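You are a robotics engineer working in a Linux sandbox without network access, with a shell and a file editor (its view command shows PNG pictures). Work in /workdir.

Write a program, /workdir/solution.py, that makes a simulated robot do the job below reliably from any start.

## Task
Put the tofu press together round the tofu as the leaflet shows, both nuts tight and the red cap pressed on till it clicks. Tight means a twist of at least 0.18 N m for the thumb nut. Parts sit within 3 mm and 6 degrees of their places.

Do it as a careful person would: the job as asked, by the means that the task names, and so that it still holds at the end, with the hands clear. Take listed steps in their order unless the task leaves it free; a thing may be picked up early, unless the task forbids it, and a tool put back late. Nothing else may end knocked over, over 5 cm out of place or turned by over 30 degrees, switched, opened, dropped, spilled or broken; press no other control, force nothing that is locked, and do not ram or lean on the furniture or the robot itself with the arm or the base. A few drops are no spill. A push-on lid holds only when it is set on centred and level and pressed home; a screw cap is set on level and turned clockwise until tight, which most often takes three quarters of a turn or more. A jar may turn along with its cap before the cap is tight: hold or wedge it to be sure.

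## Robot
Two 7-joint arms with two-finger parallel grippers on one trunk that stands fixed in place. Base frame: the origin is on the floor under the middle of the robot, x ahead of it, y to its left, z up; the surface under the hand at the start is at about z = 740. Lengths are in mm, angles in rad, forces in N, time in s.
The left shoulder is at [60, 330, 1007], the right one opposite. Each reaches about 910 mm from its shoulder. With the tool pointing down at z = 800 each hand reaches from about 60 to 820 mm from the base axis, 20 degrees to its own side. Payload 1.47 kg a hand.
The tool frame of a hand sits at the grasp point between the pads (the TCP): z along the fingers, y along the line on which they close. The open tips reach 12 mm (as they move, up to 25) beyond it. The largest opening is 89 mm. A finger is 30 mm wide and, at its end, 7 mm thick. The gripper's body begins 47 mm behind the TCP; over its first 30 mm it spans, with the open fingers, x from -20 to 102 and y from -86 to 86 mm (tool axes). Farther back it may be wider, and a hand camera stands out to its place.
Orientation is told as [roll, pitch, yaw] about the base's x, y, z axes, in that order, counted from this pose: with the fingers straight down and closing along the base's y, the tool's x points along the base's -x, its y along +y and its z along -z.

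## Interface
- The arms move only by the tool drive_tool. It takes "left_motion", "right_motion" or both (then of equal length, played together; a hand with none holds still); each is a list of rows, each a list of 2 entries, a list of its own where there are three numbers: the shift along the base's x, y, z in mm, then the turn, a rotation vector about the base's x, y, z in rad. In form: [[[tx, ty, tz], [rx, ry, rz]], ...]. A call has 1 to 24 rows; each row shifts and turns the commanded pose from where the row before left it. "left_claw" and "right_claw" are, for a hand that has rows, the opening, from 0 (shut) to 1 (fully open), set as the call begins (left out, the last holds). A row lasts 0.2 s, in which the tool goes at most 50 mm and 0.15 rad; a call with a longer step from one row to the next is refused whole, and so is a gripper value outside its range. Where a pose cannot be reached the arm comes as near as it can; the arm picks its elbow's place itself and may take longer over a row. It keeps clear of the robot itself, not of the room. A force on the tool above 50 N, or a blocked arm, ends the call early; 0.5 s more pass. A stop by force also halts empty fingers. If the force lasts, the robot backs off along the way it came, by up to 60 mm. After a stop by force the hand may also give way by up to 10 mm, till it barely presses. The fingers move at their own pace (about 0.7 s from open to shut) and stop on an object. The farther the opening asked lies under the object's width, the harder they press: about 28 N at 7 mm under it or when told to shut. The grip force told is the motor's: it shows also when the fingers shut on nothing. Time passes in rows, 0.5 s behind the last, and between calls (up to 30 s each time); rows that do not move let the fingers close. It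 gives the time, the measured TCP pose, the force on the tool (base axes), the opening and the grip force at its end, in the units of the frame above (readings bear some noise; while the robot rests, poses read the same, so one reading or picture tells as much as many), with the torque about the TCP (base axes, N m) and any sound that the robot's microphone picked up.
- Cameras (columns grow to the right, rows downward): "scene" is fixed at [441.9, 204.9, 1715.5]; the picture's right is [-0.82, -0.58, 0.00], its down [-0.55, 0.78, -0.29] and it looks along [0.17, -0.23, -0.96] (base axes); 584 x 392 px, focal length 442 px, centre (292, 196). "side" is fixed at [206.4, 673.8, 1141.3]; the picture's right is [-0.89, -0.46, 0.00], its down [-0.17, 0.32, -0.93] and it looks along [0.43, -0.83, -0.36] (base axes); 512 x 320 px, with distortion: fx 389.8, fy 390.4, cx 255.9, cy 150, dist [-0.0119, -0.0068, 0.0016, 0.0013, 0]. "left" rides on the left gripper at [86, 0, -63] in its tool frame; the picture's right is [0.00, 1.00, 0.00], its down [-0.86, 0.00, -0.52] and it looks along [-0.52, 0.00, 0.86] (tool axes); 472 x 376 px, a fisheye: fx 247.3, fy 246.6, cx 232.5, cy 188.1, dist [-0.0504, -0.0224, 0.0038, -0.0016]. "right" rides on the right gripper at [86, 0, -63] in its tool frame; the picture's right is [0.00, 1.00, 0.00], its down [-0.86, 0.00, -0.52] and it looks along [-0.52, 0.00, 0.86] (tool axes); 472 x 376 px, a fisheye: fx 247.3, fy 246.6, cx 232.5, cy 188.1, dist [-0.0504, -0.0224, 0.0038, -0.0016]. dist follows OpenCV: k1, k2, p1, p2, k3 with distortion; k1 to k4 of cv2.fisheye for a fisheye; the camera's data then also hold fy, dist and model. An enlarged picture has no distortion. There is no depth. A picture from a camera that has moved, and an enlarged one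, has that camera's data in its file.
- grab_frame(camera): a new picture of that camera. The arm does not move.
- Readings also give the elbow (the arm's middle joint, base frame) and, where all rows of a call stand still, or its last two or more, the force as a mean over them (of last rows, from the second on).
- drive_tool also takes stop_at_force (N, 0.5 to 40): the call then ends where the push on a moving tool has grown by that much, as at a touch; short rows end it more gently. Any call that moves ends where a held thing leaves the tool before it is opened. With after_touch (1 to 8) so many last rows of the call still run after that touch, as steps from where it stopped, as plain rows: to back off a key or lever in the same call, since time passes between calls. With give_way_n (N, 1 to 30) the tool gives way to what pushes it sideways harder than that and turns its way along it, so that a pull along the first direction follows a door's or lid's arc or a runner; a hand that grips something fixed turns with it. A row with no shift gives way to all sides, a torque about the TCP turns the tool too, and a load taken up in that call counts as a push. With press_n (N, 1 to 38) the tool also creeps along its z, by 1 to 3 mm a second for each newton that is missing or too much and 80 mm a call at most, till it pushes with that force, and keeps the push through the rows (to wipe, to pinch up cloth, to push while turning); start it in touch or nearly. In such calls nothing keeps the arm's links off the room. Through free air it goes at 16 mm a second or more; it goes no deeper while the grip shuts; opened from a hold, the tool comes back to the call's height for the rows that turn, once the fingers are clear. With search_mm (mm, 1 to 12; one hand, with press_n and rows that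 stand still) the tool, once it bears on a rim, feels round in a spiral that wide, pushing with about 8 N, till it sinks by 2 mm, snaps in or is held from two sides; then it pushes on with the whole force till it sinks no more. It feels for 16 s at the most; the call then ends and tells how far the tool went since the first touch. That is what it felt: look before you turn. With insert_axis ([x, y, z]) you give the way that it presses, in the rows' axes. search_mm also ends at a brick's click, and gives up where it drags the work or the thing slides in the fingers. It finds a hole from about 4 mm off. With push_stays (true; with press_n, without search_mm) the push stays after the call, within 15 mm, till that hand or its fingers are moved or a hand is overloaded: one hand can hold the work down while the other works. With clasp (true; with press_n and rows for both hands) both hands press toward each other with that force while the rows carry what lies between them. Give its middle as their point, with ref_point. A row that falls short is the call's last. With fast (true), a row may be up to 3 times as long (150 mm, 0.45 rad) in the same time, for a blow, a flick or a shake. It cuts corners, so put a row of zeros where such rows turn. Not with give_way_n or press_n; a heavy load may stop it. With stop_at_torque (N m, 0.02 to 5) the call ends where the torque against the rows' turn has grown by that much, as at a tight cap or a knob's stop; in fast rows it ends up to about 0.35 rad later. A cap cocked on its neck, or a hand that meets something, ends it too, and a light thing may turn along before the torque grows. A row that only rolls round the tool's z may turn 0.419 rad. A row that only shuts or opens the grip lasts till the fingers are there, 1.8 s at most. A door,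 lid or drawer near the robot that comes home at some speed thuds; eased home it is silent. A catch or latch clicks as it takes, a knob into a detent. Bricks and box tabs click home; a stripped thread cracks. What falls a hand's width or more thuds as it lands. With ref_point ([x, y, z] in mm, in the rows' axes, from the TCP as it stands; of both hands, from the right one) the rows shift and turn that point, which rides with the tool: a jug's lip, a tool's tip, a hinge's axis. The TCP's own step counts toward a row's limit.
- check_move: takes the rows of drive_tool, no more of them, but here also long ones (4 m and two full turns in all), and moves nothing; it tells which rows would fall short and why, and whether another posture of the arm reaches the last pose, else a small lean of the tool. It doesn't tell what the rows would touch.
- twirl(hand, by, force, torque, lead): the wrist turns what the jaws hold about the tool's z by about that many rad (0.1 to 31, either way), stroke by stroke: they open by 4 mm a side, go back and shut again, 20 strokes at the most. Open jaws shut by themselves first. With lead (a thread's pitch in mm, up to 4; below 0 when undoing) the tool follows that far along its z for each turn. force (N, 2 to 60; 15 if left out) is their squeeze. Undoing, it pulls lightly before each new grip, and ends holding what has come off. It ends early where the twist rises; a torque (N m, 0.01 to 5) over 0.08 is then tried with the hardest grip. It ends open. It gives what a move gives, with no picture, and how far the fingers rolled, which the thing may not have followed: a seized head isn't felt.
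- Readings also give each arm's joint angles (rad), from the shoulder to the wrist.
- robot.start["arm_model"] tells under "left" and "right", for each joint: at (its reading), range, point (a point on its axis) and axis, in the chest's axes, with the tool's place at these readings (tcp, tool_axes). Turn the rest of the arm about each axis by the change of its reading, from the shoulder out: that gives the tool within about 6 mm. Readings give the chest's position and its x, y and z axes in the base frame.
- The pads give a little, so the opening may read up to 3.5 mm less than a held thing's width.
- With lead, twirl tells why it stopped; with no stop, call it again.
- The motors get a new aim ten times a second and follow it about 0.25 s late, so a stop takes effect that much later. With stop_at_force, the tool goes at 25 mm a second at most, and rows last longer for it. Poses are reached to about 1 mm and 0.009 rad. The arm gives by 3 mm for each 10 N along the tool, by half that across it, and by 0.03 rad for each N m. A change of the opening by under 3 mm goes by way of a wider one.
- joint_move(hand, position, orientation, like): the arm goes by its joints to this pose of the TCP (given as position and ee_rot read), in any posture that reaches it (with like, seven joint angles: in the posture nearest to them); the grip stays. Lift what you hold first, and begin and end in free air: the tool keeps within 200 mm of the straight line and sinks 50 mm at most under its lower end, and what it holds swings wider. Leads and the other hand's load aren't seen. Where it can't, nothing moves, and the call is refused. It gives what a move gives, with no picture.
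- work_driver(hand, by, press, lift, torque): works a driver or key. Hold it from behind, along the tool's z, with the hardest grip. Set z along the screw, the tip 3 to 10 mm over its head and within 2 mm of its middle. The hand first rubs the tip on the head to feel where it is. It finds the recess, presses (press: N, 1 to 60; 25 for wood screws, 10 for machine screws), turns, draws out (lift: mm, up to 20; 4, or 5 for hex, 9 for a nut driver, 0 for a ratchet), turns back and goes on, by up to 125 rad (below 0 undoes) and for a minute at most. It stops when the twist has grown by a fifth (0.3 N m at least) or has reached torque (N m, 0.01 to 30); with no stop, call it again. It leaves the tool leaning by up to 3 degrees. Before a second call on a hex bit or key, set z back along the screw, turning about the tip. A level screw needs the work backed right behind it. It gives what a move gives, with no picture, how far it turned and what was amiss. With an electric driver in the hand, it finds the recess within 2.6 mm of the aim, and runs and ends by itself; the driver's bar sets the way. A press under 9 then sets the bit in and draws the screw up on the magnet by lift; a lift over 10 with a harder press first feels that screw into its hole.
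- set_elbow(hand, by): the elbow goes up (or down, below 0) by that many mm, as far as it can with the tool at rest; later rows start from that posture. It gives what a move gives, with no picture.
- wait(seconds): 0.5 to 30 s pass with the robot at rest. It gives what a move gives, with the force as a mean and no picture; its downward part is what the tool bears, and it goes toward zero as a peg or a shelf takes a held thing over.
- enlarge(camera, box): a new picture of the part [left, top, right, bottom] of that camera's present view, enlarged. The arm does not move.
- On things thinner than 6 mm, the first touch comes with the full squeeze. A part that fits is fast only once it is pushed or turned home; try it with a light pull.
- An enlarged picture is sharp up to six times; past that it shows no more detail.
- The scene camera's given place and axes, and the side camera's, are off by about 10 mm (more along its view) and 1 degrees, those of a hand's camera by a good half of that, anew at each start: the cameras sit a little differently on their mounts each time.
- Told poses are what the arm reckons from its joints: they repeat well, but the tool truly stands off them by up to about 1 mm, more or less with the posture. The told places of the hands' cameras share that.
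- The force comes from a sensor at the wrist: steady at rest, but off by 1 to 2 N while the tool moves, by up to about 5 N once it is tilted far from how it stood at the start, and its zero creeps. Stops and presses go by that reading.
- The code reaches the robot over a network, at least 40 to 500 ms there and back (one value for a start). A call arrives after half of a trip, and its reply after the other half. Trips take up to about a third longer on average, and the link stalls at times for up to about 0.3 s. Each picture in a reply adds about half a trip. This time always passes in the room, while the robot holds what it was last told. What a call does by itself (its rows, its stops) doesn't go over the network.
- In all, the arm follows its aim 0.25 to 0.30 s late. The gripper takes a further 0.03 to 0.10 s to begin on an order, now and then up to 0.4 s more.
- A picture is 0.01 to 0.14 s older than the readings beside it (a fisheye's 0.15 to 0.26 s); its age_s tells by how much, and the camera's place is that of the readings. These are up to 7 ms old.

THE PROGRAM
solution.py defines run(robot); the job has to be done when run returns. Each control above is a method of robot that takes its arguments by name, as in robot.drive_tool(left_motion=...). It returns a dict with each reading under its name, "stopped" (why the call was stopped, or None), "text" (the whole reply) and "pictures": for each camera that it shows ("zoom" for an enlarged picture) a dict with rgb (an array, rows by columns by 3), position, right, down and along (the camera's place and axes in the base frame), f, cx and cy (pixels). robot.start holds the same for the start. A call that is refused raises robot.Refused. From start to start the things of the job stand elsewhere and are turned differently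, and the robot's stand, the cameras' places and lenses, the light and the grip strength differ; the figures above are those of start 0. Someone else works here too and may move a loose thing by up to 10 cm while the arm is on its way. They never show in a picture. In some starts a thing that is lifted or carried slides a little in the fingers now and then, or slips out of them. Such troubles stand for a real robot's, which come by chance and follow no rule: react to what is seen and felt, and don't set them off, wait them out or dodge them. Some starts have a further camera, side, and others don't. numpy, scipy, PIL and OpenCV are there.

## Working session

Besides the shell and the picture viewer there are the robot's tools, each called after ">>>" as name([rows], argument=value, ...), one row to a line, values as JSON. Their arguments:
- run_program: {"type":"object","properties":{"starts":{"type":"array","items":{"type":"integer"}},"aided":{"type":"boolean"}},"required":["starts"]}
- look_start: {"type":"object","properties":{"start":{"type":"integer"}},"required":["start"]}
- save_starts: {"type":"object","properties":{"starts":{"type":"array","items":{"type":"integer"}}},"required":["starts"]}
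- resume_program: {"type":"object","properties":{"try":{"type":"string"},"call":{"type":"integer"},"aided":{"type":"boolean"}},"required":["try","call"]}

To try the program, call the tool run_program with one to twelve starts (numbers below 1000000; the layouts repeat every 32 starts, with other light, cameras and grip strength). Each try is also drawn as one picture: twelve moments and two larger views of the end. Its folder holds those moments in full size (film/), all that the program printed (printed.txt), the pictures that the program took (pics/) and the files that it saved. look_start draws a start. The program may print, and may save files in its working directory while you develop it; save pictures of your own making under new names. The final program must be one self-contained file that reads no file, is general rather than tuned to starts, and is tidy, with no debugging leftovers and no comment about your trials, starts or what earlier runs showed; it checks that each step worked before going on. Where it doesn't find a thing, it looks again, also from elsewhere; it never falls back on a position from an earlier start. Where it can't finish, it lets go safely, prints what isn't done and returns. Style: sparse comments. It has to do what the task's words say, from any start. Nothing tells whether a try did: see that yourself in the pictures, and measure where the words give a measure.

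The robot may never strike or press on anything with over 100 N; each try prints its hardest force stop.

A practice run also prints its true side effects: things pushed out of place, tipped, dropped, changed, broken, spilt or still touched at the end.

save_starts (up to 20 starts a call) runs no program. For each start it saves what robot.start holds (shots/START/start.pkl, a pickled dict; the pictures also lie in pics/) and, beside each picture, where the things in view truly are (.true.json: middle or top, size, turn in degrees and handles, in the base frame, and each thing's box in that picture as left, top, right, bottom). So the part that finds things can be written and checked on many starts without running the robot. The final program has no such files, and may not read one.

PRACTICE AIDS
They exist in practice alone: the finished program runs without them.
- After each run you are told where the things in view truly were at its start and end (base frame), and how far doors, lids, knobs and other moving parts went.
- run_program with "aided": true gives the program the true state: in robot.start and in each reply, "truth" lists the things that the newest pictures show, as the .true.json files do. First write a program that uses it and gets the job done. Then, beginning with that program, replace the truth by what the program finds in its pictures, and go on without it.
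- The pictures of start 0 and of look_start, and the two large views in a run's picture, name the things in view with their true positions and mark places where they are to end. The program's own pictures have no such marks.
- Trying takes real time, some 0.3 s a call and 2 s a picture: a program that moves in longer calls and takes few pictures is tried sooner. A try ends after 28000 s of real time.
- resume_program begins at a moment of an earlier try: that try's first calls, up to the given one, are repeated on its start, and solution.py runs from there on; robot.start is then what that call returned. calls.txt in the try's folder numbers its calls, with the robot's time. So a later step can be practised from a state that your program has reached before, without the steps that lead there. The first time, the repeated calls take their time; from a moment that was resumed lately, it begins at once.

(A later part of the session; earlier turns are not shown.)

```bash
            if self.strain(arm, raised(goal, 5), arm.width + 8, part) < 0.4 and (
                    tipped is not None or not part.kind.tips or self.picks(part, True, pose)):
                yield goal

    def low_course(self, arm, goal):
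        """A course that keeps the load over bare table as far as it can, in case it slips."""
        body = arm.load.kind.body
        things = self.table.standing()
        points = np.vstack([apply(thing.pose, thing.kind.body.points[::2]) for thing in things]
                           + [apply(self.table.base.pose, np.mgrid[-100:101:25, -50:51:25, 30:31].reshape(3, -1).T)])
        points = points[(points[:, 2] > TABLE + 5) & (points[:, 2] < TABLE + 140)]

        def risk(pose):
            under = (np.abs(apply(inv(pose @ arm.held), points) - body.centre) < body.high - body.centre + 16)[:, :2]
            height = points[under.all(1), 2].max(initial=TABLE) - TABLE
            return 1 + 4 * (height > 0) + height / 8 + 100 * (not arm.reaches(pose))

        def leg(start, end):
            poses = arm.course(end, start)[1:]
            return sum(map(risk, poses)), poses

        options = [leg(None, goal)]
        load, base = goal @ arm.held, self.table.base.pose
        gates = [goal]
        if BASE.body.gap(body, inv(base) @ flat(*load[:2, 3], TABLE, yaw_of(load))) < 0:
            out = BASE.body.high + body.high + 35
            gates = [shifted(goal, base[:3, axis] * (way * out[axis] - (inv(base) @ load)[axis, 3]))
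                     for axis in (0, 1) for way in (1, -1)]
        for gate in filter(arm.reaches, gates):
            last, direct = leg(gate, goal), leg(None, gate)
            options.append((direct[0] + last[0], direct[1] + last[1]))
            aside = unit(np.cross((gate - arm.pose)[:3, 3], UP))
            for pose, offset in itertools.product(direct[1][1::3], np.arange(-200, 201, 40)):
                via = shifted(pose, offset * aside)
                if via[0, 3] > 320:
                    first, second = leg(None, via), leg(via, gate)
                    options.append((first[0] + second[0] + last[0], first[1] + second[1] + last[1]))
        return [arm.pose, *min(options, key=lambda option: option[0])[1]]

    def way(self, arm, goal):
        """Poses that lead to the goal over all that stands between."""
        course = self.low_course(arm, goal) if arm.load else arm.course(goal)
        lowest = min(arm.pose[2, 3], goal[2, 3])
        if not arm.load and len(course) > 3:
            lowest = max(lowest, CRUISE)

        def at(pose, z):
            return arm.drawn_in(raised(pose, z - pose[2, 3]))

        def free(pose):
            if arm.load:
                body, load = arm.load.kind.body, pose @ arm.held
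                if body.lowest(load) < TABLE + 15 or self.table.gap(body, load) < 12:
                    return False
            return self.table.room(arm, pose, arm.width) > 18

        levels = np.arange(lowest, TABLE + 340, 10)
        heights = [next((z for z in levels if free(at(pose, z))), TABLE + 340) for pose in course[:-1]]
        heights = np.array([max(heights[0], arm.pose[2, 3]), *heights[1:], goal[2, 3]])
        heights = np.minimum(np.maximum.accumulate(heights), np.maximum.accumulate(heights[::-1])[::-1])
        heights = [heights[max(i - 1, 0):i + 2].max() for i in range(len(course))]
        return ([at(arm.pose, z) for z in np.arange(arm.pose[2, 3] + 40, heights[0], 40)]
                + [at(pose, z) for pose, z in zip(course, heights)]
                + [at(goal, z) for z in np.arange(goal[2, 3] + 40, heights[-1], 40)[::-1]] + [goal])

    def outlook(self, arm, point, winding, aside):
        """A pose from which the hand's camera looks down on a point of the table."""
        for height in range(200, 400, 20):
            pose = arm.drawn_in(arm.upright((*point[:2], TABLE + height), winding) @ frame((aside, 0, 0)))
            if self.table.room(arm, pose, arm.width) > 25:
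                break
        return pose

''')
between(f,'    def pulls(','            step, trailing','''    def pulls(self, good, movable):
        """(parts in the way, post, shift, poses passed) for drawing the base to a good place, the best first."""
        base, options = self.table.base, []
        for post, heading in itertools.product(POSTS, np.arange(0, 6.28, PI / 12)):
''')
sub(f,'if all(self.workable(pose, 8) for pose in passed[-2:]):','if all(map(good, passed[-2:])):')
sub(f,'''                    if all(thing in self.table.parts for thing in in_way):
                        cost = 10 * count + 200 * len(in_way) + 150 * differ(BASE, base.pose, trailing)[1]
''','''                    if all(thing in movable for thing in in_way):
                        cost = (10 * count + 200 * len(in_way) + 150 * differ(BASE, base.pose, trailing)[1]
                                + 100 * (not self.workable(trailing, 8)))
''')
E
python3 /tmp/p.py && cat > src/g_job.py <<'E'


# ---------------------------------------------------------------- the job

class Job:
    def __init__(self, robot):
        self.robot = robot
        self.table = Table(robot)
        self.planner = Planner(self.table)
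        self.arms, self.base, self.parts = self.table.arms, self.table.base, self.table.parts
        self.shaken = False     # something may have fallen on what is built so far

    def travel(self, arm, goal):
        arm.follow(self.planner.way(arm, goal), rest=2)
        if norm((goal - arm.pose)[:3, 3]) > 3:
            arm.settle(goal, 0)

    def park(self, arm):
        place = arm.shoulder + (240, 70 * arm.side, 0)
        if norm(place - arm.pose[:3, 3]) > 10:
            goal = arm.upright(place, np.clip(arm.joints[6] + PI, 1, 5.2))
            arm.follow(self.planner.way(arm, goal) if self.table.standing() else arm.course(goal), rest=1)
            arm.straighten()

    def use(self, arm):
        self.park(self.arms[arm is self.arms[0]])
        if not arm.camera.calibrated:
            self.calibrate(arm)

    def nearest_arm(self, point):
        arm = self.arms[bool(point[1] < 0)]
        self.use(arm)
        return arm

    def views_round(self, arm, point, count, aside):
        for winding in np.linspace(0.8, 5.4, count)[::1 if arm.joints[6] < 0 else -1]:
            self.travel(arm, self.planner.outlook(arm, point, winding, aside))
            yield self.table.look(arm.camera)

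    def calibrate(self, arm):
        """Looks at the base from all round, to learn how the hand's camera sits."""
        sightings, base = [], self.base.pose
        for view in self.views_round(arm, base[:3, 3], 5, 40):
            for guess in [flat(*pose[:3, 3], yaw_of(base)) for pose in self.table.candidates(view, self.base)] + [base]:
                pose = self.table.identify(view, self.base, guess, LOOSE)
                if pose is not None:
                    sightings.append((view, pose))
                    base = flat(*pose[:2, 3], TABLE, yaw_of(pose))
                    break
        if len(sightings) < 4:
            raise Setback(f"the {arm.name} camera does not find the base")
        arm.camera.correction, base = fit_camera(sightings)
        arm.camera.calibrated = True
        self.table.put(self.base, base)

    def get_bearings(self):
        self.search(self.base)
        self.park(self.nearest_arm(self.base.pose[:3, 3]))
        self.table.align_scene()

    def inspect(self, part, place):
        views = list(self.views_round(self.nearest_arm(place), place, 4, 55))
        self.table.follow(views[0], self.base)
        return self.table.make_out(views, part, place)

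    def search(self, thing):
        """Finds a thing: from afar with the arms out of the way, then with the hands' cameras."""
        for arm in self.arms:
            self.park(arm)
        if thing in self.table.survey():
            return
        if thing.lost_at is not None:
            places = self.table.patches(self.table.look(self.table.scene), thing)[:2] + [thing.lost_at]
            if any(self.inspect(thing, place) for place in places):
                return
        for arm, (x, y) in itertools.product(self.arms, ((360, 340), (600, 380), (640, 110), (380, 110))):
            self.park(self.arms[arm is self.arms[0]])
            goal = arm.upright((x, y * arm.side, TABLE + 250), 0.5)
            arm.follow(arm.course(goal), rest=2)
            view = self.table.look(arm.camera, arm.camera.size * (0.1, 0.05, 0.9, 0.9))
            if thing.lost_at is None and self.table.find(view, thing):
                return
            if thing.lost_at is not None and any(self.inspect(thing, p) for p in self.table.patches(view, thing)[:1]):
                return
        raise Setback(f"the {thing.kind.name} is not to be seen")

    def see_base(self, view):
        if not self.table.find(view, self.base):
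            raise Setback("the base is no longer where it was")

    def see_load(self, arm):
        """Measures how the part lies in the fingers. Gives the picture."""
        kind, view, pose = arm.load.kind, self.table.look(arm.camera), arm.pose @ arm.held
        if kind.body.radius < 45:
            share, pose = fit(view, kind.shape, [pose], PINCHED)
        else:
            share, pose = fit(view, kind.shape, [pose], GRIPPED, arm.pose)
        if share < 0.55:
            raise Setback(f"the {kind.name} has shifted in the fingers")
        arm.held = inv(arm.pose) @ pose
        return view

    def choose(self, part, onward):
        for direct in (True, False)[not onward:]:
            for arm, grasp, seat in self.planner.picks(part, direct)[:12]:
                self.use(arm)
                poses = [part.pose @ grasp.hold] + ([] if seat is None else [self.base.pose @ seat @ grasp.hold])
                if arm.can_pass(*(p for pose in poses for p in (arm.drawn_in(raised(pose, 100)), pose))):
                    return arm, grasp, seat
        raise Setback(f"no hand gets at the {part.kind.name}")

    def approach(self, part, onward):
        """Brings open fingers to just over a part, by sight. Gives arm, grasp and seat."""
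        kind, looked = part.kind, False
        for _ in range(8):
            arm, grasp, seat = self.choose(part, onward)
            depth = (kind.body.high[2] - kind.grip + 7) / math.cos(grasp.tilt)
            near = part.pose @ grasp.hold @ frame((0, 0, -depth))
            hover = arm.drawn_in(raised(near, 55))
            arrived = looked and norm((hover - arm.pose)[:2, 3]) < 15 and norm(turn_of(inv(hover) @ arm.pose)) < 0.25
            if not arrived:
                self.travel(arm, hover)
            if abs(arm.width - grasp.opening) > 1.5:
                arm.grip(grasp.opening)
            if arrived:
                arm.settle(near, 1)
            before, view = part.pose, self.table.look(arm.camera)
            looked = self.table.find(view, part)
            if kind.period < PI / 4:
                part.pose = shifted(before, (part.pose - before)[:3, 3])
            change = inv(before) @ part.pose
            if arrived and looked and norm(change[:3, 3]) < 3 and norm(turn_of(change)) < 0.08:
                return arm, grasp, seat
            if not arrived and not looked:
                part.lose()
                raise Setback(f"the {kind.name} is no longer where it was")
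            for other in self.table.standing(part):
                if not other.mounted and other.kind.body.gap(kind.body, inv(other.pose) @ part.pose) < 60:
                    self.table.follow(view, other, 0.85)
        raise Setback(f"the {kind.name} does not stay put")

    def take(self, part, onward):
        """Shuts a hand on a part. Gives the arm, and the seat if the grasp serves for putting it there."""
        arm, grasp, seat = self.approach(part, onward)
        pick = part.pose @ grasp.hold
        if arm.feel((pick - arm.pose)[:3, 3], 4, step=3)["stopped"] and arm.pose[2, 3] > pick[2, 3] + 3:
            part.lose()
            raise Setback(f"the fingers met something beside the {part.kind.name}")
        # Tofu dents, so the grip is firmed up only as far as needed.
        for extra in np.arange(0, 2.5, 0.35):
            arm.grip(grasp.width - part.kind.squeeze - extra)
            if arm.squeeze > 3.3:
                break
        arm.load, arm.grasp, arm.held = part, grasp, inv(arm.pose) @ part.pose
        if grasp.square:
            arm.held[1, 3] = 0
        elif part.kind.period == PI:
            arm.held = arm.held @ flat(0, 0, 0, math.atan(-arm.held[1, 0] / arm.held[1, 1]))
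        arm.check_hold()
        return arm, seat

    def lift(self, arm):
        if arm.feel(LIFT * UP, 15, step=5)["stopped"]:
            arm.release().lose()
            raise Setback("the part is caught")
        self.see_load(arm)
        self.table.survey()

    def let_go(self, arm):
        if arm.load:
            arm.release()
        arm.grip(arm.width + 12)
        arm.rise(65)

    def lay_down(self, arm, avoid=()):
        """Sets the load on the table; one that has tumbled is set on its edge, to topple the right way up."""
        part = arm.load
        for goal in itertools.islice(self.planner.free_places(arm, avoid), 30):
            if arm.can_pass(raised(goal, LIFT), goal):
                self.travel(arm, raised(goal, 14))
                arm.feel(-15 * UP, 2.5, step=1.5)
                if arm.grasp.tipped is None:
                    self.let_go(arm)
                    part.pose = flat(*part.pose[:2, 3], TABLE, yaw_of(part.pose))
                else:
                    arm.release().lose()
                    arm.grip(arm.width + 5)
                    arm.follow([arm.pose @ frame((0, 0, -back)) for back in (6, 12, 18, 30, 50)])
                    arm.rise(60)
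                return
        raise Setback(f"there is no free place for the {part.kind.name}")

    def draw_base(self, good, movable):
        """Draws the base by a post to a good place, after clearing the way."""
        for in_way, post, shift, passed in self.planner.pulls(good, movable):
            for arm, pose in self.planner.post_holds(post, shift):
                if not arm.can_pass(raised(pose, 50), pose, shifted(pose, shift)):
                    continue
                hold = inv(self.base.pose) @ pose
                for part in in_way:
                    carrier = self.take(part, False)[0]
                    self.lift(carrier)
                    self.lay_down(carrier, passed)
                self.use(arm)
                self.travel(arm, arm.drawn_in(raised(pose, 70)))
                arm.grip(36)
                self.see_base(self.table.look(arm.camera))
                arm.settle(raised(self.base.pose @ hold, 50), 1)
                if not arm.feel(-50 * UP, 5, step=5)["stopped"]:
                    arm.grip(7)
                if abs(arm.width - 14) > 3:
                    raise Setback("the fingers missed the post")
                arm.feel(shift, 25, step=5)
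                self.table.put(self.base, shifted(self.base.pose, shift))
                arm.grip(36)
                arm.rise(80)
                self.see_base(self.table.look(arm.camera))
                return
        raise Setback("the base cannot be drawn to a better place")

    def insert(self, arm, seat):
        """Lowers the held part onto its seat; a cap or a nut only as far as it goes by itself."""
        part = arm.load
        low, high = {CAP: (-6, 10), NUT: (2, 10)}.get(part.kind, (-6, 2))
        self.travel(arm, raised(self.base.pose @ seat @ inv(arm.held), part.entry + 18))
        for offset in ((0, 0, 0), (0, 0, 0), (0.8, 0, 0), (-0.8, 0, 0), (0, 0.8, 0), (0, -0.8, 0)):
            self.see_base(self.see_load(arm))
            goal = flat(*self.base.pose[:3, 3], yaw_of(self.base.pose)) @ seat @ frame(offset) @ inv(arm.held)
            if norm((goal - arm.pose)[:2, 3]) > 12:
                self.travel(arm, raised(goal, part.entry + 18))
                continue
            arm.settle(raised(goal, part.entry + 4), 3 if part.kind in (GRID, BAR, NUT) else 1)
            part.fast = "snap" in arm.feel((goal[2, 3] - 4 - arm.pose[2, 3]) * UP, 3, step=1.5).get("heard", "")
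            if low < arm.pose[2, 3] - goal[2, 3] < high:
                return
            arm.follow([raised(arm.pose, goal[2, 3] + part.entry + 18 - arm.pose[2, 3])], rest=2)
        raise Setback(f"the {part.kind.name} does not go down onto its seat")

    def press_home(self, arm):
        cap = arm.load
        cap.fast = cap.fast or any("snap" in arm.feel(-18 * UP, force).get("heard", "") for force in (16, 22))

    def screw_down(self, arm):
        """Runs the held nut down its stud, stroke by stroke, and tightens it."""
        arm.spin(max(arm.stroke(), 0.1), PITCH, stop_at_torque=0.15)
        nut = arm.release()
        for _ in range(14):
            arm.grip(NUT_WIDTH + 11)
            arm.spin(-(arm.stroke(-1) // NUT.period) * NUT.period)
            arm.grip(NUT_WIDTH - 3)
            if arm.squeeze < 1:
                break
            nut.fast = arm.spin(arm.stroke(), PITCH, stop_at_torque=0.15) and self.tighten(arm)
            if nut.fast:
                return
        nut.lose()
        raise Setback("the nut does not get tight")

    def tighten(self, arm):
        """Turns with the hardest grip till the twist is well over the mark or the jaws begin to give."""
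        arm.grip(0)
        flats, twists = arm.width, []
        while arm.stroke() > -0.3 and len(twists) < 30:
            arm.spin(0.06)
            twists.append(arm.twist)
            flats, twist = min(flats, arm.width), np.mean(twists[-5:])
            if len(twists) > 6 and twist > 0.4 or arm.width > flats + 0.9:
                return twist > 0.2
            if len(twists) > 8 and twist < 0.06:
                break
        return False

    def verify(self, arm, part):
        view = self.table.look(arm.camera)
        self.table.follow(view, self.base, 0.7)
        turns = np.arange(3) * NUT.period / 3 if part.kind is NUT else [0]
        share, part.pose = self.table.measure(view, part, [self.base.pose @ part.seat @ flat(0, 0, 0, t) for t in turns])
        part.mounted = share > 0.6 and self.table.on_seat(part)
        if not part.mounted:
            part.lose()
            raise Setback(f"the {part.kind.name} does not sit in its place")

    def check_stack(self):
        """Looks whether the uppermost part is still in its place."""
        self.shaken = False
        for part in [part for part in self.parts if part.mounted][-1:]:
            arm = self.nearest_arm(part.pose[:3, 3])
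            self.travel(arm, self.planner.outlook(arm, part.pose[:3, 3], PI, 0))
            self.verify(arm, part)

    def bring(self, part):
        """Gets a part onto its seat, from wherever and however it lies. Gives the arm that holds it, if any."""
        for _ in range(8):
            self.table.survey()
            if part.pose is None:
                self.search(part)
            if self.table.on_seat(part) and (part.fast or part.kind is not NUT):
                return None
            if part.kind in (CAP, NUT) and self.table.on_seat(part, above=10):
                return self.take(part, False)[0]
            if part.lies_flat() and self.shaken:
                self.check_stack()
            if not self.planner.picks(part, False) and part.kind.body.lowest(part.pose) < TABLE + 5:
                self.draw_base(lambda base: BASE.body.gap(part.kind.body, inv(base) @ part.pose) > 30,
                               [other for other in self.parts if other is not part])
                part.lose()
                continue
            if part.lies_flat() and not self.planner.workable(self.base.pose):
                self.draw_base(lambda base: self.planner.workable(base, 8), self.parts)
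                continue
            self.table.pair_nuts()
            arm, seat = self.take(part, part.lies_flat() or bool(part.kind.tips))
            self.lift(arm)
            if seat is not None:
                self.insert(arm, seat)
                return arm
            self.lay_down(arm)
        raise Setback(f"no hand can bring the {part.kind.name} to its place")

    def mount(self, part):
        arm = self.bring(part)
        if arm:
            if part.kind is CAP:
                self.press_home(arm)
            if part.kind is NUT:
                self.screw_down(arm)
            self.let_go(arm)
            self.verify(arm, part)
        part.mounted = True

    def clear_hands(self):
        for arm in self.arms:
            if arm.load:
                part = arm.load
                self.lay_down(arm)
                if part.pose is not None:
                    part.lose()
            elif arm.squeeze > 1:
                arm.grip(arm.width + 8)
            self.park(arm)

    def assemble(self):
        self.clear_hands()
        if not self.table.scene.calibrated:
            self.get_bearings()
        for part in self.parts:
            if not part.mounted:
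                self.mount(part)

    def persist(self, step, attempts):
        for _ in range(attempts):
            try:
                return step()
            except (Setback, self.robot.Refused) as setback:
                self.shaken = True
                print(f"Setback: {setback}")


def run(robot):
    job = Job(robot)
    job.persist(job.assemble, 5)
    job.persist(job.clear_hands, 3)
    left = [part.kind.name for part in job.parts if not part.mounted]
    print("Not in place: " + ", ".join(left) if left else "The press is put together.")
E
cat > /tmp/p.py <<'E'
exec(open('/workdir/t/ed.py').read())
f='t/mock.py'
between(f,'def fake_drive','def setup','''def fake_drive(s,rows,**o):
    r=s.robot;r.calls+=1;r.t+=.8+.2*len(rows)
    assert len(rows)<=24
    if s.name+'_claw' in o:
        w=o[s.name+'_claw']*WIDEST;s.width=w;s.squeeze=0
        if w<8: s.width=14;s.squeeze=20
        elif r.job.last and w<r.job.last[1].width: s.width=r.job.last[1].width;s.squeeze=20
    for d,w in rows:
        P=s.pose.copy();P[:3,:3]=frame(rotvec=w)[:3,:3]@P[:3,:3];P[:3,3]+=d
        if s.load and s.load.kind is NUT and o.get('stop_at_force')==3 and (P@s.held)[2,3]<740+134: return {'stopped':'x'}
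        s.pose=P
        s.joints[6]+=wrap(s.winding(P)-PI-s.joints[6])
        if abs(s.joints[6])>3.05 or s.slack(P)<-5: print('   LIMIT',s.joints[6],s.slack(P))
        if r.job.table.standing():
            g=r.job.table.gap(hand_bodies(round(s.width))[1],P)
            if g<4: print('   NEAR',round(g,1),P[:3,3])
        if s.load:r.top=max(r.top,(P@s.held)[2,3]-740);r.path.append((s.load.kind,P@s.held))
    return {'stopped':None,'heard':'snap'}
Arm.drive=fake_drive;Arm.can_pass=lambda *a:True;Arm.straighten=lambda s:None
Table.look=lambda *a:None;Table.find=lambda *a:True;Table.follow=lambda *a:True;Table.survey=lambda s:s.standing()
Job.see_load=lambda *a:None;Job.last=None
Job.screw_down=lambda s,arm,*a:None
def ver(s,arm,part):part.mounted=True;part.pose=s.base.pose@part.seat;print(f' top{s.robot.top:.0f}',end=' |')
Job.verify=ver
tk=Job.take;ch=Job.choose
def choose(s,*a): s.last=ch(s,*a);return s.last
def take(s,part,d):
    s.robot.top=0;r=tk(s,part,d);arm,g,seat=s.last
    print(f" {part.kind.name} {arm.name[0]} t{g.tilt/DEG:.0f} c{g.cost:.1f}{'' if seat is not None else ' RELAY' if g.tipped is None else ' TIP'}",end='');return r
Job.choose=choose;Job.take=take
db=Job.draw_base
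def dbn(s,*a):
    s.last=None;p=s.base.pose[:2,3].copy();db(s,*a);print(' DRAG',s.base.pose[:2,3]-p,end='')
Job.draw_base=dbn
''')
sub(f,'R.top=0;T=J.table','R.top=0;R.path=[];T=J.table')
E
python3 /tmp/p.py; (python3 t/mock.py 0 1 2 3 4 5 6 7 > /tmp/m1.txt 2>&1 &  python3 t/mock.py 8 9 10 11 12 13 14 15 > /tmp/m2.txt 2>&1; wait); cat /tmp/m1.txt /tmp/m2.txt
```

```text
Traceback (most recent call last):
  File "/workdir/t/mock.py", line 37, in <module>
    db=Job.draw_base
       ^^^^^^^^^^^^^
AttributeError: type object 'Job' has no attribute 'draw_base'
Traceback (most recent call last):
  File "/workdir/t/mock.py", line 37, in <module>
    db=Job.draw_base
       ^^^^^^^^^^^^^
AttributeError: type object 'Job' has no attribute 'draw_base'Traceback (most recent call last):
  File "/tmp/p.py", line 20, in <module>
    sub(f,'''        self.radius = norm(self.points, axis=1).max()
    ~~~^^^^^^^^^^^^^^^^^^^^^^^^^^^^^^^^^^^^^^^^^^^^^^^^^^^^^^^^^^^
    ''','''        self.radius = norm(self.points, axis=1).max()
    ^^^^^^^^^^^^^^^^^^^^^^^^^^^^^^^^^^^^^^^^^^^^^^^^^^^^^^^^^^^^
    ...<4 lines>...
            return apply(pose, self.corners)[..., 2].min()
            ^^^^^^^^^^^^^^^^^^^^^^^^^^^^^^^^^^^^^^^^^^^^^^
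    ''')
    ^^^^
  File "<string>", line 3, in sub
AssertionError: ('src/a_geom.py', '        self.radius = norm(self.points, axis=1).max()\n')
```

```bash
cd /workdir; ls; ls src t /tmp/src_v1; grep -rl "def tumbles" /tmp/bash_jobs.* /tmp ~ 2>/dev/null | head; wc -l src/*.py
```

```text
build.sh
lib0.py
mont.py
pics
runs
shots
solution.py
src
start0
t
/tmp/src_v1:
0_head.py
a_geom.py
b_parts.py
c_vision.py
d_arm.py
e_table.py
f_plan.py
g_job.py

src:
0_head.py
a_geom.py
b_parts.py
c_vision.py
d_arm.py
e_table.py
f_plan.py
g_job.py

t:
a.png
arm0.py
b.png
cal0.pkl
cal1.pkl
col.py
data.py
debug.py
e1.py
ed.py
grip.py
head.py
lib.py
m4.py
meas.py
meas2.py
meas3.py
mock.py
q1.py
q2.py
q3.py
raw.py
show.py
tr.sh
v1.py
v2.py
v3.py
wall.py
   24 src/0_head.py
  135 src/a_geom.py
  117 src/b_parts.py
  231 src/c_vision.py
  168 src/d_arm.py
  154 src/e_table.py
  152 src/f_plan.py
  316 src/g_job.py
 1297 total
```

```bash
cd /workdir; cat src/0_head.py src/a_geom.py src/b_parts.py src/c_vision.py
```

```text
"""Puts the tofu press together as its leaflet shows: cap, grid, tofu, mould, plate, bar, two nuts."""

import functools
import itertools
import math
from dataclasses import dataclass, replace

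import cv2
import numpy as np
from numpy.linalg import norm
from scipy import ndimage
from scipy.optimize import least_squares
from scipy.spatial.transform import Rotation

PI = math.pi
DEG = PI / 180
UP = np.array([0.0, 0.0, 1.0])
TABLE = 740.0


class Setback(Exception):
    """A step did not work out; it may be tried again."""


# ---------------------------------------------------------------- geometry

def frame(xyz=(0, 0, 0), rotvec=(0, 0, 0)):
    T = np.eye(4)
    T[:3, :3] = cv2.Rodrigues(np.array(rotvec, float))[0]
    T[:3, 3] = xyz
    return T


def flat(x, y, z, yaw=0.0):
    return frame((x, y, z), (0, 0, yaw))


def inv(T):
    out = np.eye(4)
    out[:3, :3] = T[:3, :3].T
    out[:3, 3] = -T[:3, :3].T @ T[:3, 3]
    return out


def apply(T, points):
    return np.asarray(points, float) @ T[:3, :3].T + T[:3, 3]


def shifted(T, by):
    out = T.copy()
    out[:3, 3] += by
    return out


def raised(T, dz):
    return shifted(T, (0, 0, dz))


def turn_of(T):
    return Rotation.from_matrix(T[:3, :3]).as_rotvec()


def yaw_of(T):
    return math.atan2(T[1, 0], T[0, 0])


def wrap(angle, period=2 * PI):
    return (angle + period / 2) % period - period / 2


def unit(v):
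    return v / np.maximum(norm(v, axis=-1, keepdims=True), 1e-9)


def rect(length, width, x=0.0, y=0.0, cut=0.0):
    a, b = length / 2, width / 2
    if cut:
        half = np.array([(a, cut - b), (a, b - cut), (a - cut, b), (cut - a, b)])
    else:
        half = np.array([(a, -b), (a, b)])
    return np.vstack([half, -half]) + (x, y)


def disc(diameter, x=0.0, y=0.0, sides=32):
    t = (np.arange(sides) + 0.5) * 2 * PI / sides
    return np.c_[np.cos(t), np.sin(t)] * diameter / 2 / math.cos(PI / sides) + (x, y)


class Shape:
    """Convex solids, and points on the edges by which a camera can follow them."""

    def __init__(self, step=2.5):
        self.step = step
        self.solids, self.blocks, self.corners = [], [], []
        self.edges = np.zeros((0, 13))

    def edge(self, a, b, n1, n2, crease):
        count = max(1, int(norm(b - a) / self.step + 0.37))
        points = a + np.outer((np.arange(count) + 0.5) / count, b - a)
        rest = np.tile(np.r_[unit(b - a), n1, n2, crease], (count, 1))
        self.edges = np.vstack([self.edges, np.c_[points, rest]])

    def solid(self, *levels, crease=False, outline=True, opaque=True):
        """A solid through (outline, height) levels, from the bottom up."""
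        rings = [np.c_[ring, np.full(len(ring), z)] for ring, z in levels]
        count = len(rings[0])
        faces = [np.tile(-UP, (count, 1))]
        faces += [unit(np.cross(np.roll(a, -1, 0) - a, b - a)) for a, b in zip(rings, rings[1:])]
        faces += [np.tile(UP, (count, 1))]
        for k, ring in enumerate(rings if outline else []):
            for i in range(count):
                self.edge(ring[i], ring[(i + 1) % count], faces[k][i], faces[k + 1][i], crease)
                if k + 1 < len(rings):
                    self.edge(ring[i], rings[k + 1][i], faces[k + 1][i - 1], faces[k + 1][i], False)
        if opaque:
            normals = np.vstack([-UP, *faces[1:-1], UP])
            through = np.vstack([rings[0][0], *rings[:-1], rings[-1][0]])
            self.solids.append((normals, (normals * through).sum(1)))
            self.blocks.append(np.vstack(rings))
        if outline:
            self.corners.append(np.vstack(rings))
        return self

    def prism(self, ring, bottom, top, **options):
        return self.solid((ring, bottom), (ring, top), **options)

    def mark(self, ring, z, facing=1):
        """The rim of a hole in a level face."""
        ring = np.c_[ring, np.full(len(ring), z)]
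        for a, b in zip(ring, np.roll(ring, -1, 0)):
            self.edge(a, b, UP * facing, UP * facing, True)
        return self

    def moved(self, T):
        out, e, R = Shape(), self.edges, T[:3, :3].T
        out.edges = np.c_[apply(T, e[:, :3]), e[:, 3:6] @ R, e[:, 6:9] @ R, e[:, 9:12] @ R, e[:, 12]]
        out.solids = [(normals @ R, offsets + normals @ R @ T[:3, 3]) for normals, offsets in self.solids]
        out.blocks, out.corners = ([apply(T, points) for points in group] for group in (self.blocks, self.corners))
        return out

    def hides(self, points, eye, grow):
        hidden = np.zeros(len(points), bool)
        for normals, offsets in self.solids:
            room = offsets + grow - points @ normals.T
            rate = (eye - points) @ normals.T
            rate[np.abs(rate) < 1e-9] = 1e-9
            t = room / rate
            enter = np.maximum(np.where(rate < 0, t, 0).max(1), 0)
            leave = np.minimum(np.where(rate > 0, t, 1).min(1), 1)
            hidden |= enter < leave
        return hidden

    def facing(self, eye):
        """Indices of the edge points that show from the eye."""
        e = self.edges
        ray = unit(eye - e[:, :3])
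        a, b = (ray * e[:, 6:9]).sum(1), (ray * e[:, 9:12]).sum(1)
        index = np.flatnonzero((a * b < 0) | ((np.minimum(a, b) > 0.1) & (e[:, 12] > 0)))
        return index[~self.hides(e[index, :3], eye, -0.05)]


class Boxes:
    """Boxes (x0, x1, y0, y1, z0, z1) that stand for a body when clearances are reckoned."""

    def __init__(self, *boxes):
        limits = np.array(boxes, float).reshape(-1, 3, 2)
        self.middle, self.half = limits.mean(2), (limits[..., 1] - limits[..., 0]) / 2
        self.corners = np.array([list(itertools.product(*box)) for box in limits])
        self.points = np.vstack([np.linspace(a, b, int(norm(b - a) / 7) + 2) for box in self.corners
                                 for a, b in itertools.combinations(box, 2) if (a != b).sum() == 1])
        self.radius = norm(self.points, axis=1).max()

    def distance(self, points):
        out = np.abs(points[:, None] - self.middle) - self.half
        return (norm(np.maximum(out, 0), axis=2) + np.minimum(out.max(2), 0)).min()

    def gap(self, other, relative):
        """Distance to another body that stands at the given pose relative to this one."""
        far = self.distance(relative[None, :3, 3]) - other.radius
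        if far > 30:
            return far
        return min(self.distance(apply(relative, other.points)),
                   other.distance(apply(inv(relative), self.corners.reshape(-1, 3))))


# ---------------------------------------------------------------- the things

# A tone is log(red / green), log(blue / green), log(green).
# A colour is a tone less that of the table's wood, with its tolerance.
WOOD = 0.29, -0.29, 4.2
WHITE = (-0.28, 0.235, 0.9), (0.06, 0.06, 0.5)
CREAM = (-0.235, 0.115, 0.7), (0.05, 0.05, 0.5)
PAPER = (-0.28, 0.21, 1.0), (0.09, 0.10, 0.30)
GREEN = (-0.78, -0.21, 0.2), (0.22, 0.18, 1.0)
ORANGE = (0.08, -1.0, -0.2), (0.15, 0.36, 1.0)
TAN = (-0.02, -0.23, 0.4), (0.07, 0.08, 0.50)
GREY = (-0.29, 0.26, -0.6), (0.09, 0.10, 0.45)
RED = (0.66, 0.05, -0.3), (0.22, 0.20, 1.0)
BLUE = (-0.47, 0.59, -0.1), (0.15, 0.14, 0.8)

POSTS = (-88.0, 8.0), (88.0, 8.0)
RECESS = 0.0, 8.0
SPOUT = 50.2, -48.1
STUD_TOP = 135.0
PITCH = 1.25


def block(length, width, bottom, top, bevel):
    narrow, full = rect(length - 2 * bevel, width - 2 * bevel, cut=0.3 * bevel), rect(length, width, cut=bevel)
    return (narrow, bottom), (full, bottom + bevel), (full, top - bevel), (narrow, top)


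def centred(length, width, bottom, top, x=0.0, y=0.0):
    return x - length / 2, x + length / 2, y - width / 2, y + width / 2, bottom, top


def base_shape():
    shape = Shape(4).solid(*block(219.8, 134.8, 0, 30, 1.1)).mark(disc(7, *SPOUT), 40)
    for post in POSTS:
        shape.prism(disc(14, *post, 16), 30, 111).prism(disc(8, *post, 16), 111, STUD_TOP)
    return shape


def grid_shape():
    shape = Shape().prism(rect(108, 49), 0, 16)
    for slot in range(8):
        shape.mark(rect(3, 34, 12 * slot - 42), 16)
    return shape


def mould_shape():
    shape = Shape().prism(rect(117, 58), 0, 58, crease=True, opaque=False).mark(rect(112, 53), 58)
    for side in (-1, 1):
        shape.prism(rect(117, 2.5, 0, 27.75 * side), 0, 58, outline=False)
        shape.prism(rect(2.5, 58, 57.25 * side, 0), 0, 58, outline=False)
    return shape


def plate_shape():
    handle = rect(60, 24, cut=3)
    return Shape().prism(rect(108, 49), 0, 8).solid((handle, 7), (handle, 32), (rect(56, 20, cut=2), 34))


@dataclass(eq=False)
class Kind:
    name: str
    colour: tuple
    shape: Shape
    body: Boxes
    period: float = PI
    width: float = 0.0      # where the fingers take it
    squeeze: float = 7.0    # how far under that width they are told to shut
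    grip: float = 0.0       # height of the finger tips over its foot
    slide: float = 0.0      # how far from its middle they may take it
    lean: float = 0.0


BASE = Kind("base", WHITE, base_shape(),
            Boxes(centred(220, 135, 0, 30), centred(10, 10, 30, 40, *SPOUT),
                  *(centred(13, 13, 30, 111, *post) for post in POSTS),
                  *(centred(8, 8, 111, STUD_TOP, *post) for post in POSTS)), period=2 * PI)
GRID = Kind("grid", GREEN, grid_shape(), Boxes(centred(108, 49, 0, 16)), width=49, grip=7.5, slide=24)
TOFU = Kind("tofu", CREAM, Shape().solid(*block(104, 45, 0, 36, 2)), Boxes(centred(104, 45, 0, 36)),
            width=45, squeeze=1.6, grip=10, slide=8)
MOULD = Kind("mould", ORANGE, mould_shape(), Boxes(centred(117, 58, 0, 58)), width=58, squeeze=6, grip=33, slide=24)
PLATE = Kind("plate", GREEN, plate_shape(), Boxes(centred(108, 49, 0, 8), centred(60, 24, 8, 34)),
             width=24, grip=16, slide=12)
BAR = Kind("bar", TAN, Shape().prism(rect(205.8, 25.6), 0, 16).mark(disc(9.4, -88), 16).mark(disc(9.4, 88), 16),
           Boxes(centred(206, 26, 0, 16)), width=26, grip=3, slide=48)
NUT = Kind("nut", GREY, Shape(1).prism(disc(31.4, sides=8), 6, 18).prism(disc(18, sides=16), 0, 6, outline=False)
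           .mark(disc(8.5), 18), Boxes(centred(31, 31, 0, 18)), period=PI / 4, width=31.4, grip=6)
CAP = Kind("cap", RED, Shape(1).solid((disc(20), 0), (disc(20), 18), (disc(16), 20)),
           Boxes(centred(19, 19, 0, 20)), period=PI / 16, width=20, grip=5)
DISH = Kind("dish", BLUE, Shape(4).prism(rect(150, 95, cut=11), 0, 10), Boxes(centred(150, 95, 0, 10)))
LEAFLET = Kind("leaflet", PAPER, Shape(10).prism(rect(297, 420, 148.5), -3, 0),
               Boxes((0, 297, -210, 210, -60, 0)), period=2 * PI, lean=-62 * DEG)


# ---------------------------------------------------------------- vision

def tones(image):
    log = np.log(np.asarray(image, np.float32) + 6)
    return np.dstack([log[..., 0] - log[..., 1], log[..., 2] - log[..., 1], log[..., 1]])


def usual_tone(tone, near, spread):
    alike = tone[norm((tone - near)[..., :2], axis=2) < spread]
    return np.median(alike, axis=0) if len(alike) else np.array(near)


class Camera:
    def __init__(self, robot, name, box=(0, 0, 1, 1)):
        self.robot, self.name = robot, name
        first = robot.start["pictures"][name]["rgb"]
        self.size = np.tile(first.shape[1::-1], 2)
        self.box = self.size * box
        self.wood = usual_tone(tones(first), usual_tone(tones(first), WOOD, 0.2), 0.1)
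        self.correction, self.calibrated = np.eye(4), False

    def look(self, box=None):
        box = np.clip(self.box if box is None else box, 0, self.size).astype(int).tolist()
        return View(self.robot.enlarge(camera=self.name, box=box)["pictures"]["zoom"], self)


class View:
    """A picture without distortion, and the pose of the camera that took it."""

    def __init__(self, picture, camera):
        self.image = cv2.GaussianBlur(np.asarray(picture["rgb"], np.float32), (0, 0), 0.8)
        axes = Rotation.from_matrix(np.c_[picture["right"], picture["down"], picture["along"]])
        self.told = frame(picture["position"], axes.as_rotvec())
        self.pose = self.told @ camera.correction
        self.focal = picture["f"]
        self.centre = np.array([picture["cx"], picture["cy"]]) - 0.5
        self.clear = np.pad(np.ones(np.array(self.image.shape[:2]) - 4, np.uint8), 2)
        self.grain = 2 + 1.5 * np.median(norm(self.image[:, 2:] - self.image[:, :-2], axis=2))
        tone = tones(self.image)
        self.tone = tone - np.r_[camera.wood[:2], usual_tone(tone, camera.wood, 0.15)[2]].astype(np.float32)

    def project(self, pose, points):
        q = apply(inv(self.pose) @ pose, points)
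        return q[:, :2] / np.maximum(q[:, 2:], 5) * self.focal + self.centre

    def on_level(self, pixel, z):
        ray = self.pose[:3, :3] @ np.r_[(pixel - self.centre) / self.focal, 1]
        return self.pose[:3, 3] + ray * (z - self.pose[2, 3]) / min(ray[2], -0.05)

    def scale(self, point):
        """Pixels to the millimetre at a point."""
        return self.focal / max(apply(inv(self.pose), point)[2], 40)

    def shows(self, pixels):
        return sample(self.clear, pixels[None], cv2.INTER_NEAREST)[0] > 0 if len(pixels) else np.zeros(0, bool)

    def cover(self, pose, solids, grow):
        """Leaves out of account what these convex solids hide."""
        for corners in solids:
            if apply(inv(self.pose) @ pose, corners)[:, 2].min() > 5:
                hull = cv2.convexHull(self.project(pose, corners).round().astype(np.int32))
                cv2.fillConvexPoly(self.clear, hull, 0)
                cv2.polylines(self.clear, [hull], True, 0, 1 + int(2 * grow * self.scale(apply(pose, corners[0]))))

    def likeness(self, colour):
        return np.clip(2 - norm((self.tone - colour[0]) / colour[1], axis=2), 0, 1).astype(np.float32)


def sample(image, pixels, how=cv2.INTER_CUBIC):
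    return cv2.remap(image, pixels.astype(np.float32), None, how)


def match(view, alike, kind, pose, turns, reach):
    """Turns and shifts a thing's silhouette to where it covers its colour best. Gives score and pose."""
    middle = np.vstack(kind.shape.corners).mean(0)
    place = apply(pose, middle)
    size = norm(np.vstack(kind.shape.corners) - middle, axis=1).max() * view.scale(place)
    zoom, half, room = 36 / size, 56, int(reach * 36 / size) + 2
    origin = view.project(pose, [middle])[0]
    to_patch = np.c_[np.eye(2) * zoom, half + room - origin * zoom]
    patch = cv2.warpAffine((2 * alike - 1) * view.clear, to_patch, (2 * (half + room) + 1,) * 2)
    if kind in (MOULD, DISH):
        patch = cv2.morphologyEx(patch, cv2.MORPH_CLOSE, np.ones((27, 27)))
    best = -1.0, pose
    for turn in turns:
        turned = flat(*place, turn) @ flat(*-place) @ pose
        inside = np.zeros((2 * half + 1,) * 2, np.uint8)
        for corners in kind.shape.corners:
            outline = ((view.project(turned, corners) - origin) * zoom + half) * 16
            cv2.fillConvexPoly(inside, cv2.convexHull(outline.astype(np.int32)), 1, shift=4)
        around = cv2.dilate(inside, np.ones((11, 11))) - inside
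        kernel = (inside / max(inside.sum(), 1) - around / max(around.sum(), 1)) / 2
        _, score, _, at = cv2.minMaxLoc(cv2.matchTemplate(patch, kernel.astype(np.float32), cv2.TM_CCORR))
        if score > best[0]:
            best = score, shifted(turned, view.on_level(origin + (np.array(at) - room) / zoom, place[2]) - place)
    return best


def spot(view, kind, rest):
    """Where a thing that lies as in the pose rest may be in the picture: (score, pose), the best first."""
    alike = view.likeness(kind.colour)
    corners = apply(rest, np.vstack(kind.shape.corners))
    middle, extent = corners.mean(0), np.sort(np.ptp(corners[:, :2], axis=0))
    blobs = cv2.morphologyEx((alike > 0.5) * view.clear, cv2.MORPH_OPEN, np.ones((2, 2)))
    step = min(0.2, 0.8 * extent[0] / extent[1])
    found = []
    for left, top, width, height, area in cv2.connectedComponentsWithStats(blobs)[2][1:]:
        place = view.on_level(np.array([left + width / 2, top + height / 2]), middle[2])
        scale = view.scale(place)
        if area < 0.1 * extent.prod() * scale ** 2:
            continue
        reach = extent[1] * scale
        seeds = [np.linspace(start, start + span, 2 * int(1 + span / reach / 1.6) + 1)[1::2]
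                 for start, span in ((left, width), (top, height))]
        for seed in itertools.product(*seeds) if len(seeds[0]) * len(seeds[1]) < 20 else []:
            place = view.on_level(np.array(seed), middle[2])
            if 200 < place[0] < 1150 and abs(place[1]) < 800:
                pose = shifted(rest, place - middle)
                score, pose = match(view, alike, kind, pose, np.arange(0, kind.period, step), reach)
                if score > 0.25:
                    found.append(match(view, alike, kind, pose, np.arange(-4, 5) * 0.04, reach / 4))
    return sorted(found, key=lambda item: -item[0])


def slotted(view, pose):
    """Whether a green thing at this pose shows the slots of the grid."""
    along, across = np.meshgrid(np.arange(-48, 48), np.arange(-14, 15, 2))
    pixels = view.project(pose, np.c_[along.ravel(), across.ravel(), np.full(along.size, 16)])
    shown = view.shows(pixels)
    light = sample(view.tone, pixels[None])[0, shown, 2]
    return shown.any() and abs(np.mean((light - light.mean()) * np.exp(2j * PI * along.ravel()[shown] / 12))) > 0.03


def edge_offsets(view, shape, pose, reach, blockers=()):
    """For the edge points in sight: place, way across the edge, how far that way the picture has it, and if at all."""
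    eye = apply(inv(pose), view.pose[:3, 3])
    edges = shape.edges[shape.facing(eye)]
    edges = edges[view.shows(view.project(pose, edges[:, :3]))]
    for other, at in blockers:
        into = inv(at) @ pose
        edges = edges[~other.hides(apply(into, edges[:, :3]), apply(into, eye), 0.8)]
    points, along = edges[:, :3], edges[:, 3:6]
    across = unit(np.cross(points - eye, along))
    if not len(points):
        return points, across, np.zeros(0), np.zeros(0, bool)
    pixels = view.project(pose, points)
    sideways = view.project(pose, points + across) - pixels
    onward = unit(view.project(pose, points + along) - pixels)[:, None]
    normal = onward[..., ::-1] * (-0.8, 0.8)
    steps = np.linspace(-1, 1, 41)
    spans = np.maximum(reach, 2.5 / norm(sideways, axis=1))
    line = pixels[:, None] + sideways[:, None] * np.outer(spans, steps)[..., None]
    contrast = norm(sum(sample(view.image, line + k * onward + normal) - sample(view.image, line + k * onward - normal)
                        for k in (-1.5, 0, 1.5)), axis=2) / 3
    before, here, after = contrast[:, :-2], contrast[:, 1:-1], contrast[:, 2:]
    peaks = (here >= before) & (here > after) & (here > view.grain)
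    best = np.arange(len(points)), (peaks * np.sqrt(here) * np.exp(-steps[1:-1] ** 2)).argmax(1)
    bend = np.minimum(before[best] - 2 * here[best] + after[best], -1e-6)
    offsets = spans * (steps[1:-1][best[1]] + 0.025 * np.clip((before[best] - after[best]) / bend, -1, 1))
    return points, across, offsets, peaks[best]


def slopes(pose, points, across):
    """How the offsets change with a shift and a turn in the frame that the pose is given in."""
    across = across @ pose[:3, :3].T
    return np.c_[across, np.cross(apply(pose, points), across)]


def solve(rows, offsets, doubt, so_far, noise):
    """A least-squares step that passes over outliers and minds how much each unknown is in doubt."""
    prior = 2 / np.square(doubt)
    step = np.zeros(len(prior))
    for _ in range(6):
        weighted = rows / (1 + ((offsets - rows @ step) / noise) ** 2)[:, None] ** 2
        step = np.linalg.solve(weighted.T @ rows + np.diag(prior), weighted.T @ offsets - prior * so_far)
    return step


# How much in doubt the shifts (mm) and turns (rad) of a thing are.
LYING = 20, 20, 0.5, 0.002, 0.002, 0.5
LOOSE = 20, 20, 10, 0.02, 0.02, 0.5
AFAR = 20, 20, 30, 0.02, 0.02, 0.5
GRIPPED = 6, 0.5, 6, 0.01, 0.1, 0.02
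PINCHED = 0.3, 0.3, 3, 0.005, 0.005, 0.005


def refine(view, shape, pose, doubt, pivot, blockers):
    moved = np.zeros(6)
    for span in np.geomspace(5, 1, 8):
        points, across, offsets, seen = edge_offsets(view, shape, pose, span, blockers)
        if seen.sum() < 25:
            return 0.0, pose
        step = solve(slopes(inv(pivot) @ pose, points, across)[seen], offsets[seen], doubt, moved, 0.4 * span)
        pose = pivot @ frame(step[:3], step[3:]) @ inv(pivot) @ pose
        moved += step
    return np.mean(seen & (np.abs(offsets) < 0.3 + 0.5 / view.scale(pose[:3, 3]))), pose


def fit(view, shape, guesses, doubt=LYING, pivot=None, blockers=()):
    """Lays a shape's edges on those in the picture. Gives the share of them that agree, and the pose."""
    nudges = [n for n, d in zip(np.diag([7, 7, 7, 0.1, 0.1, 0.1]), doubt) if d > 0.7 * n.max()]
    best = 0.0, guesses[0]
    for nudge in [np.zeros(6), *nudges, *(-n for n in nudges)]:
        for guess in guesses:
            about = frame(guess[:3, 3]) if pivot is None else pivot
            start = about @ frame(nudge[:3], nudge[3:]) @ inv(about) @ guess
            share, pose = refine(view, shape, start, doubt, about, blockers)
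            if share > best[0] + 0.02:
                best = share, pose
        if best[0] > 0.93:
            break
    return best


def fit_camera(sightings):
    """How a hand's camera truly sits, and where a thing on the table is, from (view, seen pose) pairs."""
    def unpack(x):
        return frame(x[:3], x[3:6]), flat(x[6], x[7], TABLE, x[8])

    def misses(x):
        correction, pose = unpack(x)
        errors = [inv(pose) @ view.told @ correction @ inv(view.pose) @ seen for view, seen in sightings]
        return np.r_[x[:3] / 8, x[3:6] / 0.012, np.ravel([(e[:3, 3] / 0.5, turn_of(e) / 0.004) for e in errors])]

    first = sightings[0][1]
    result = least_squares(misses, np.r_[np.zeros(6), first[:2, 3], yaw_of(first)], x_scale="jac", loss="soft_l1")
    if np.abs(result.fun).max() > 8:
        raise Setback("the views of the base do not agree")
    return unpack(result.x)
```

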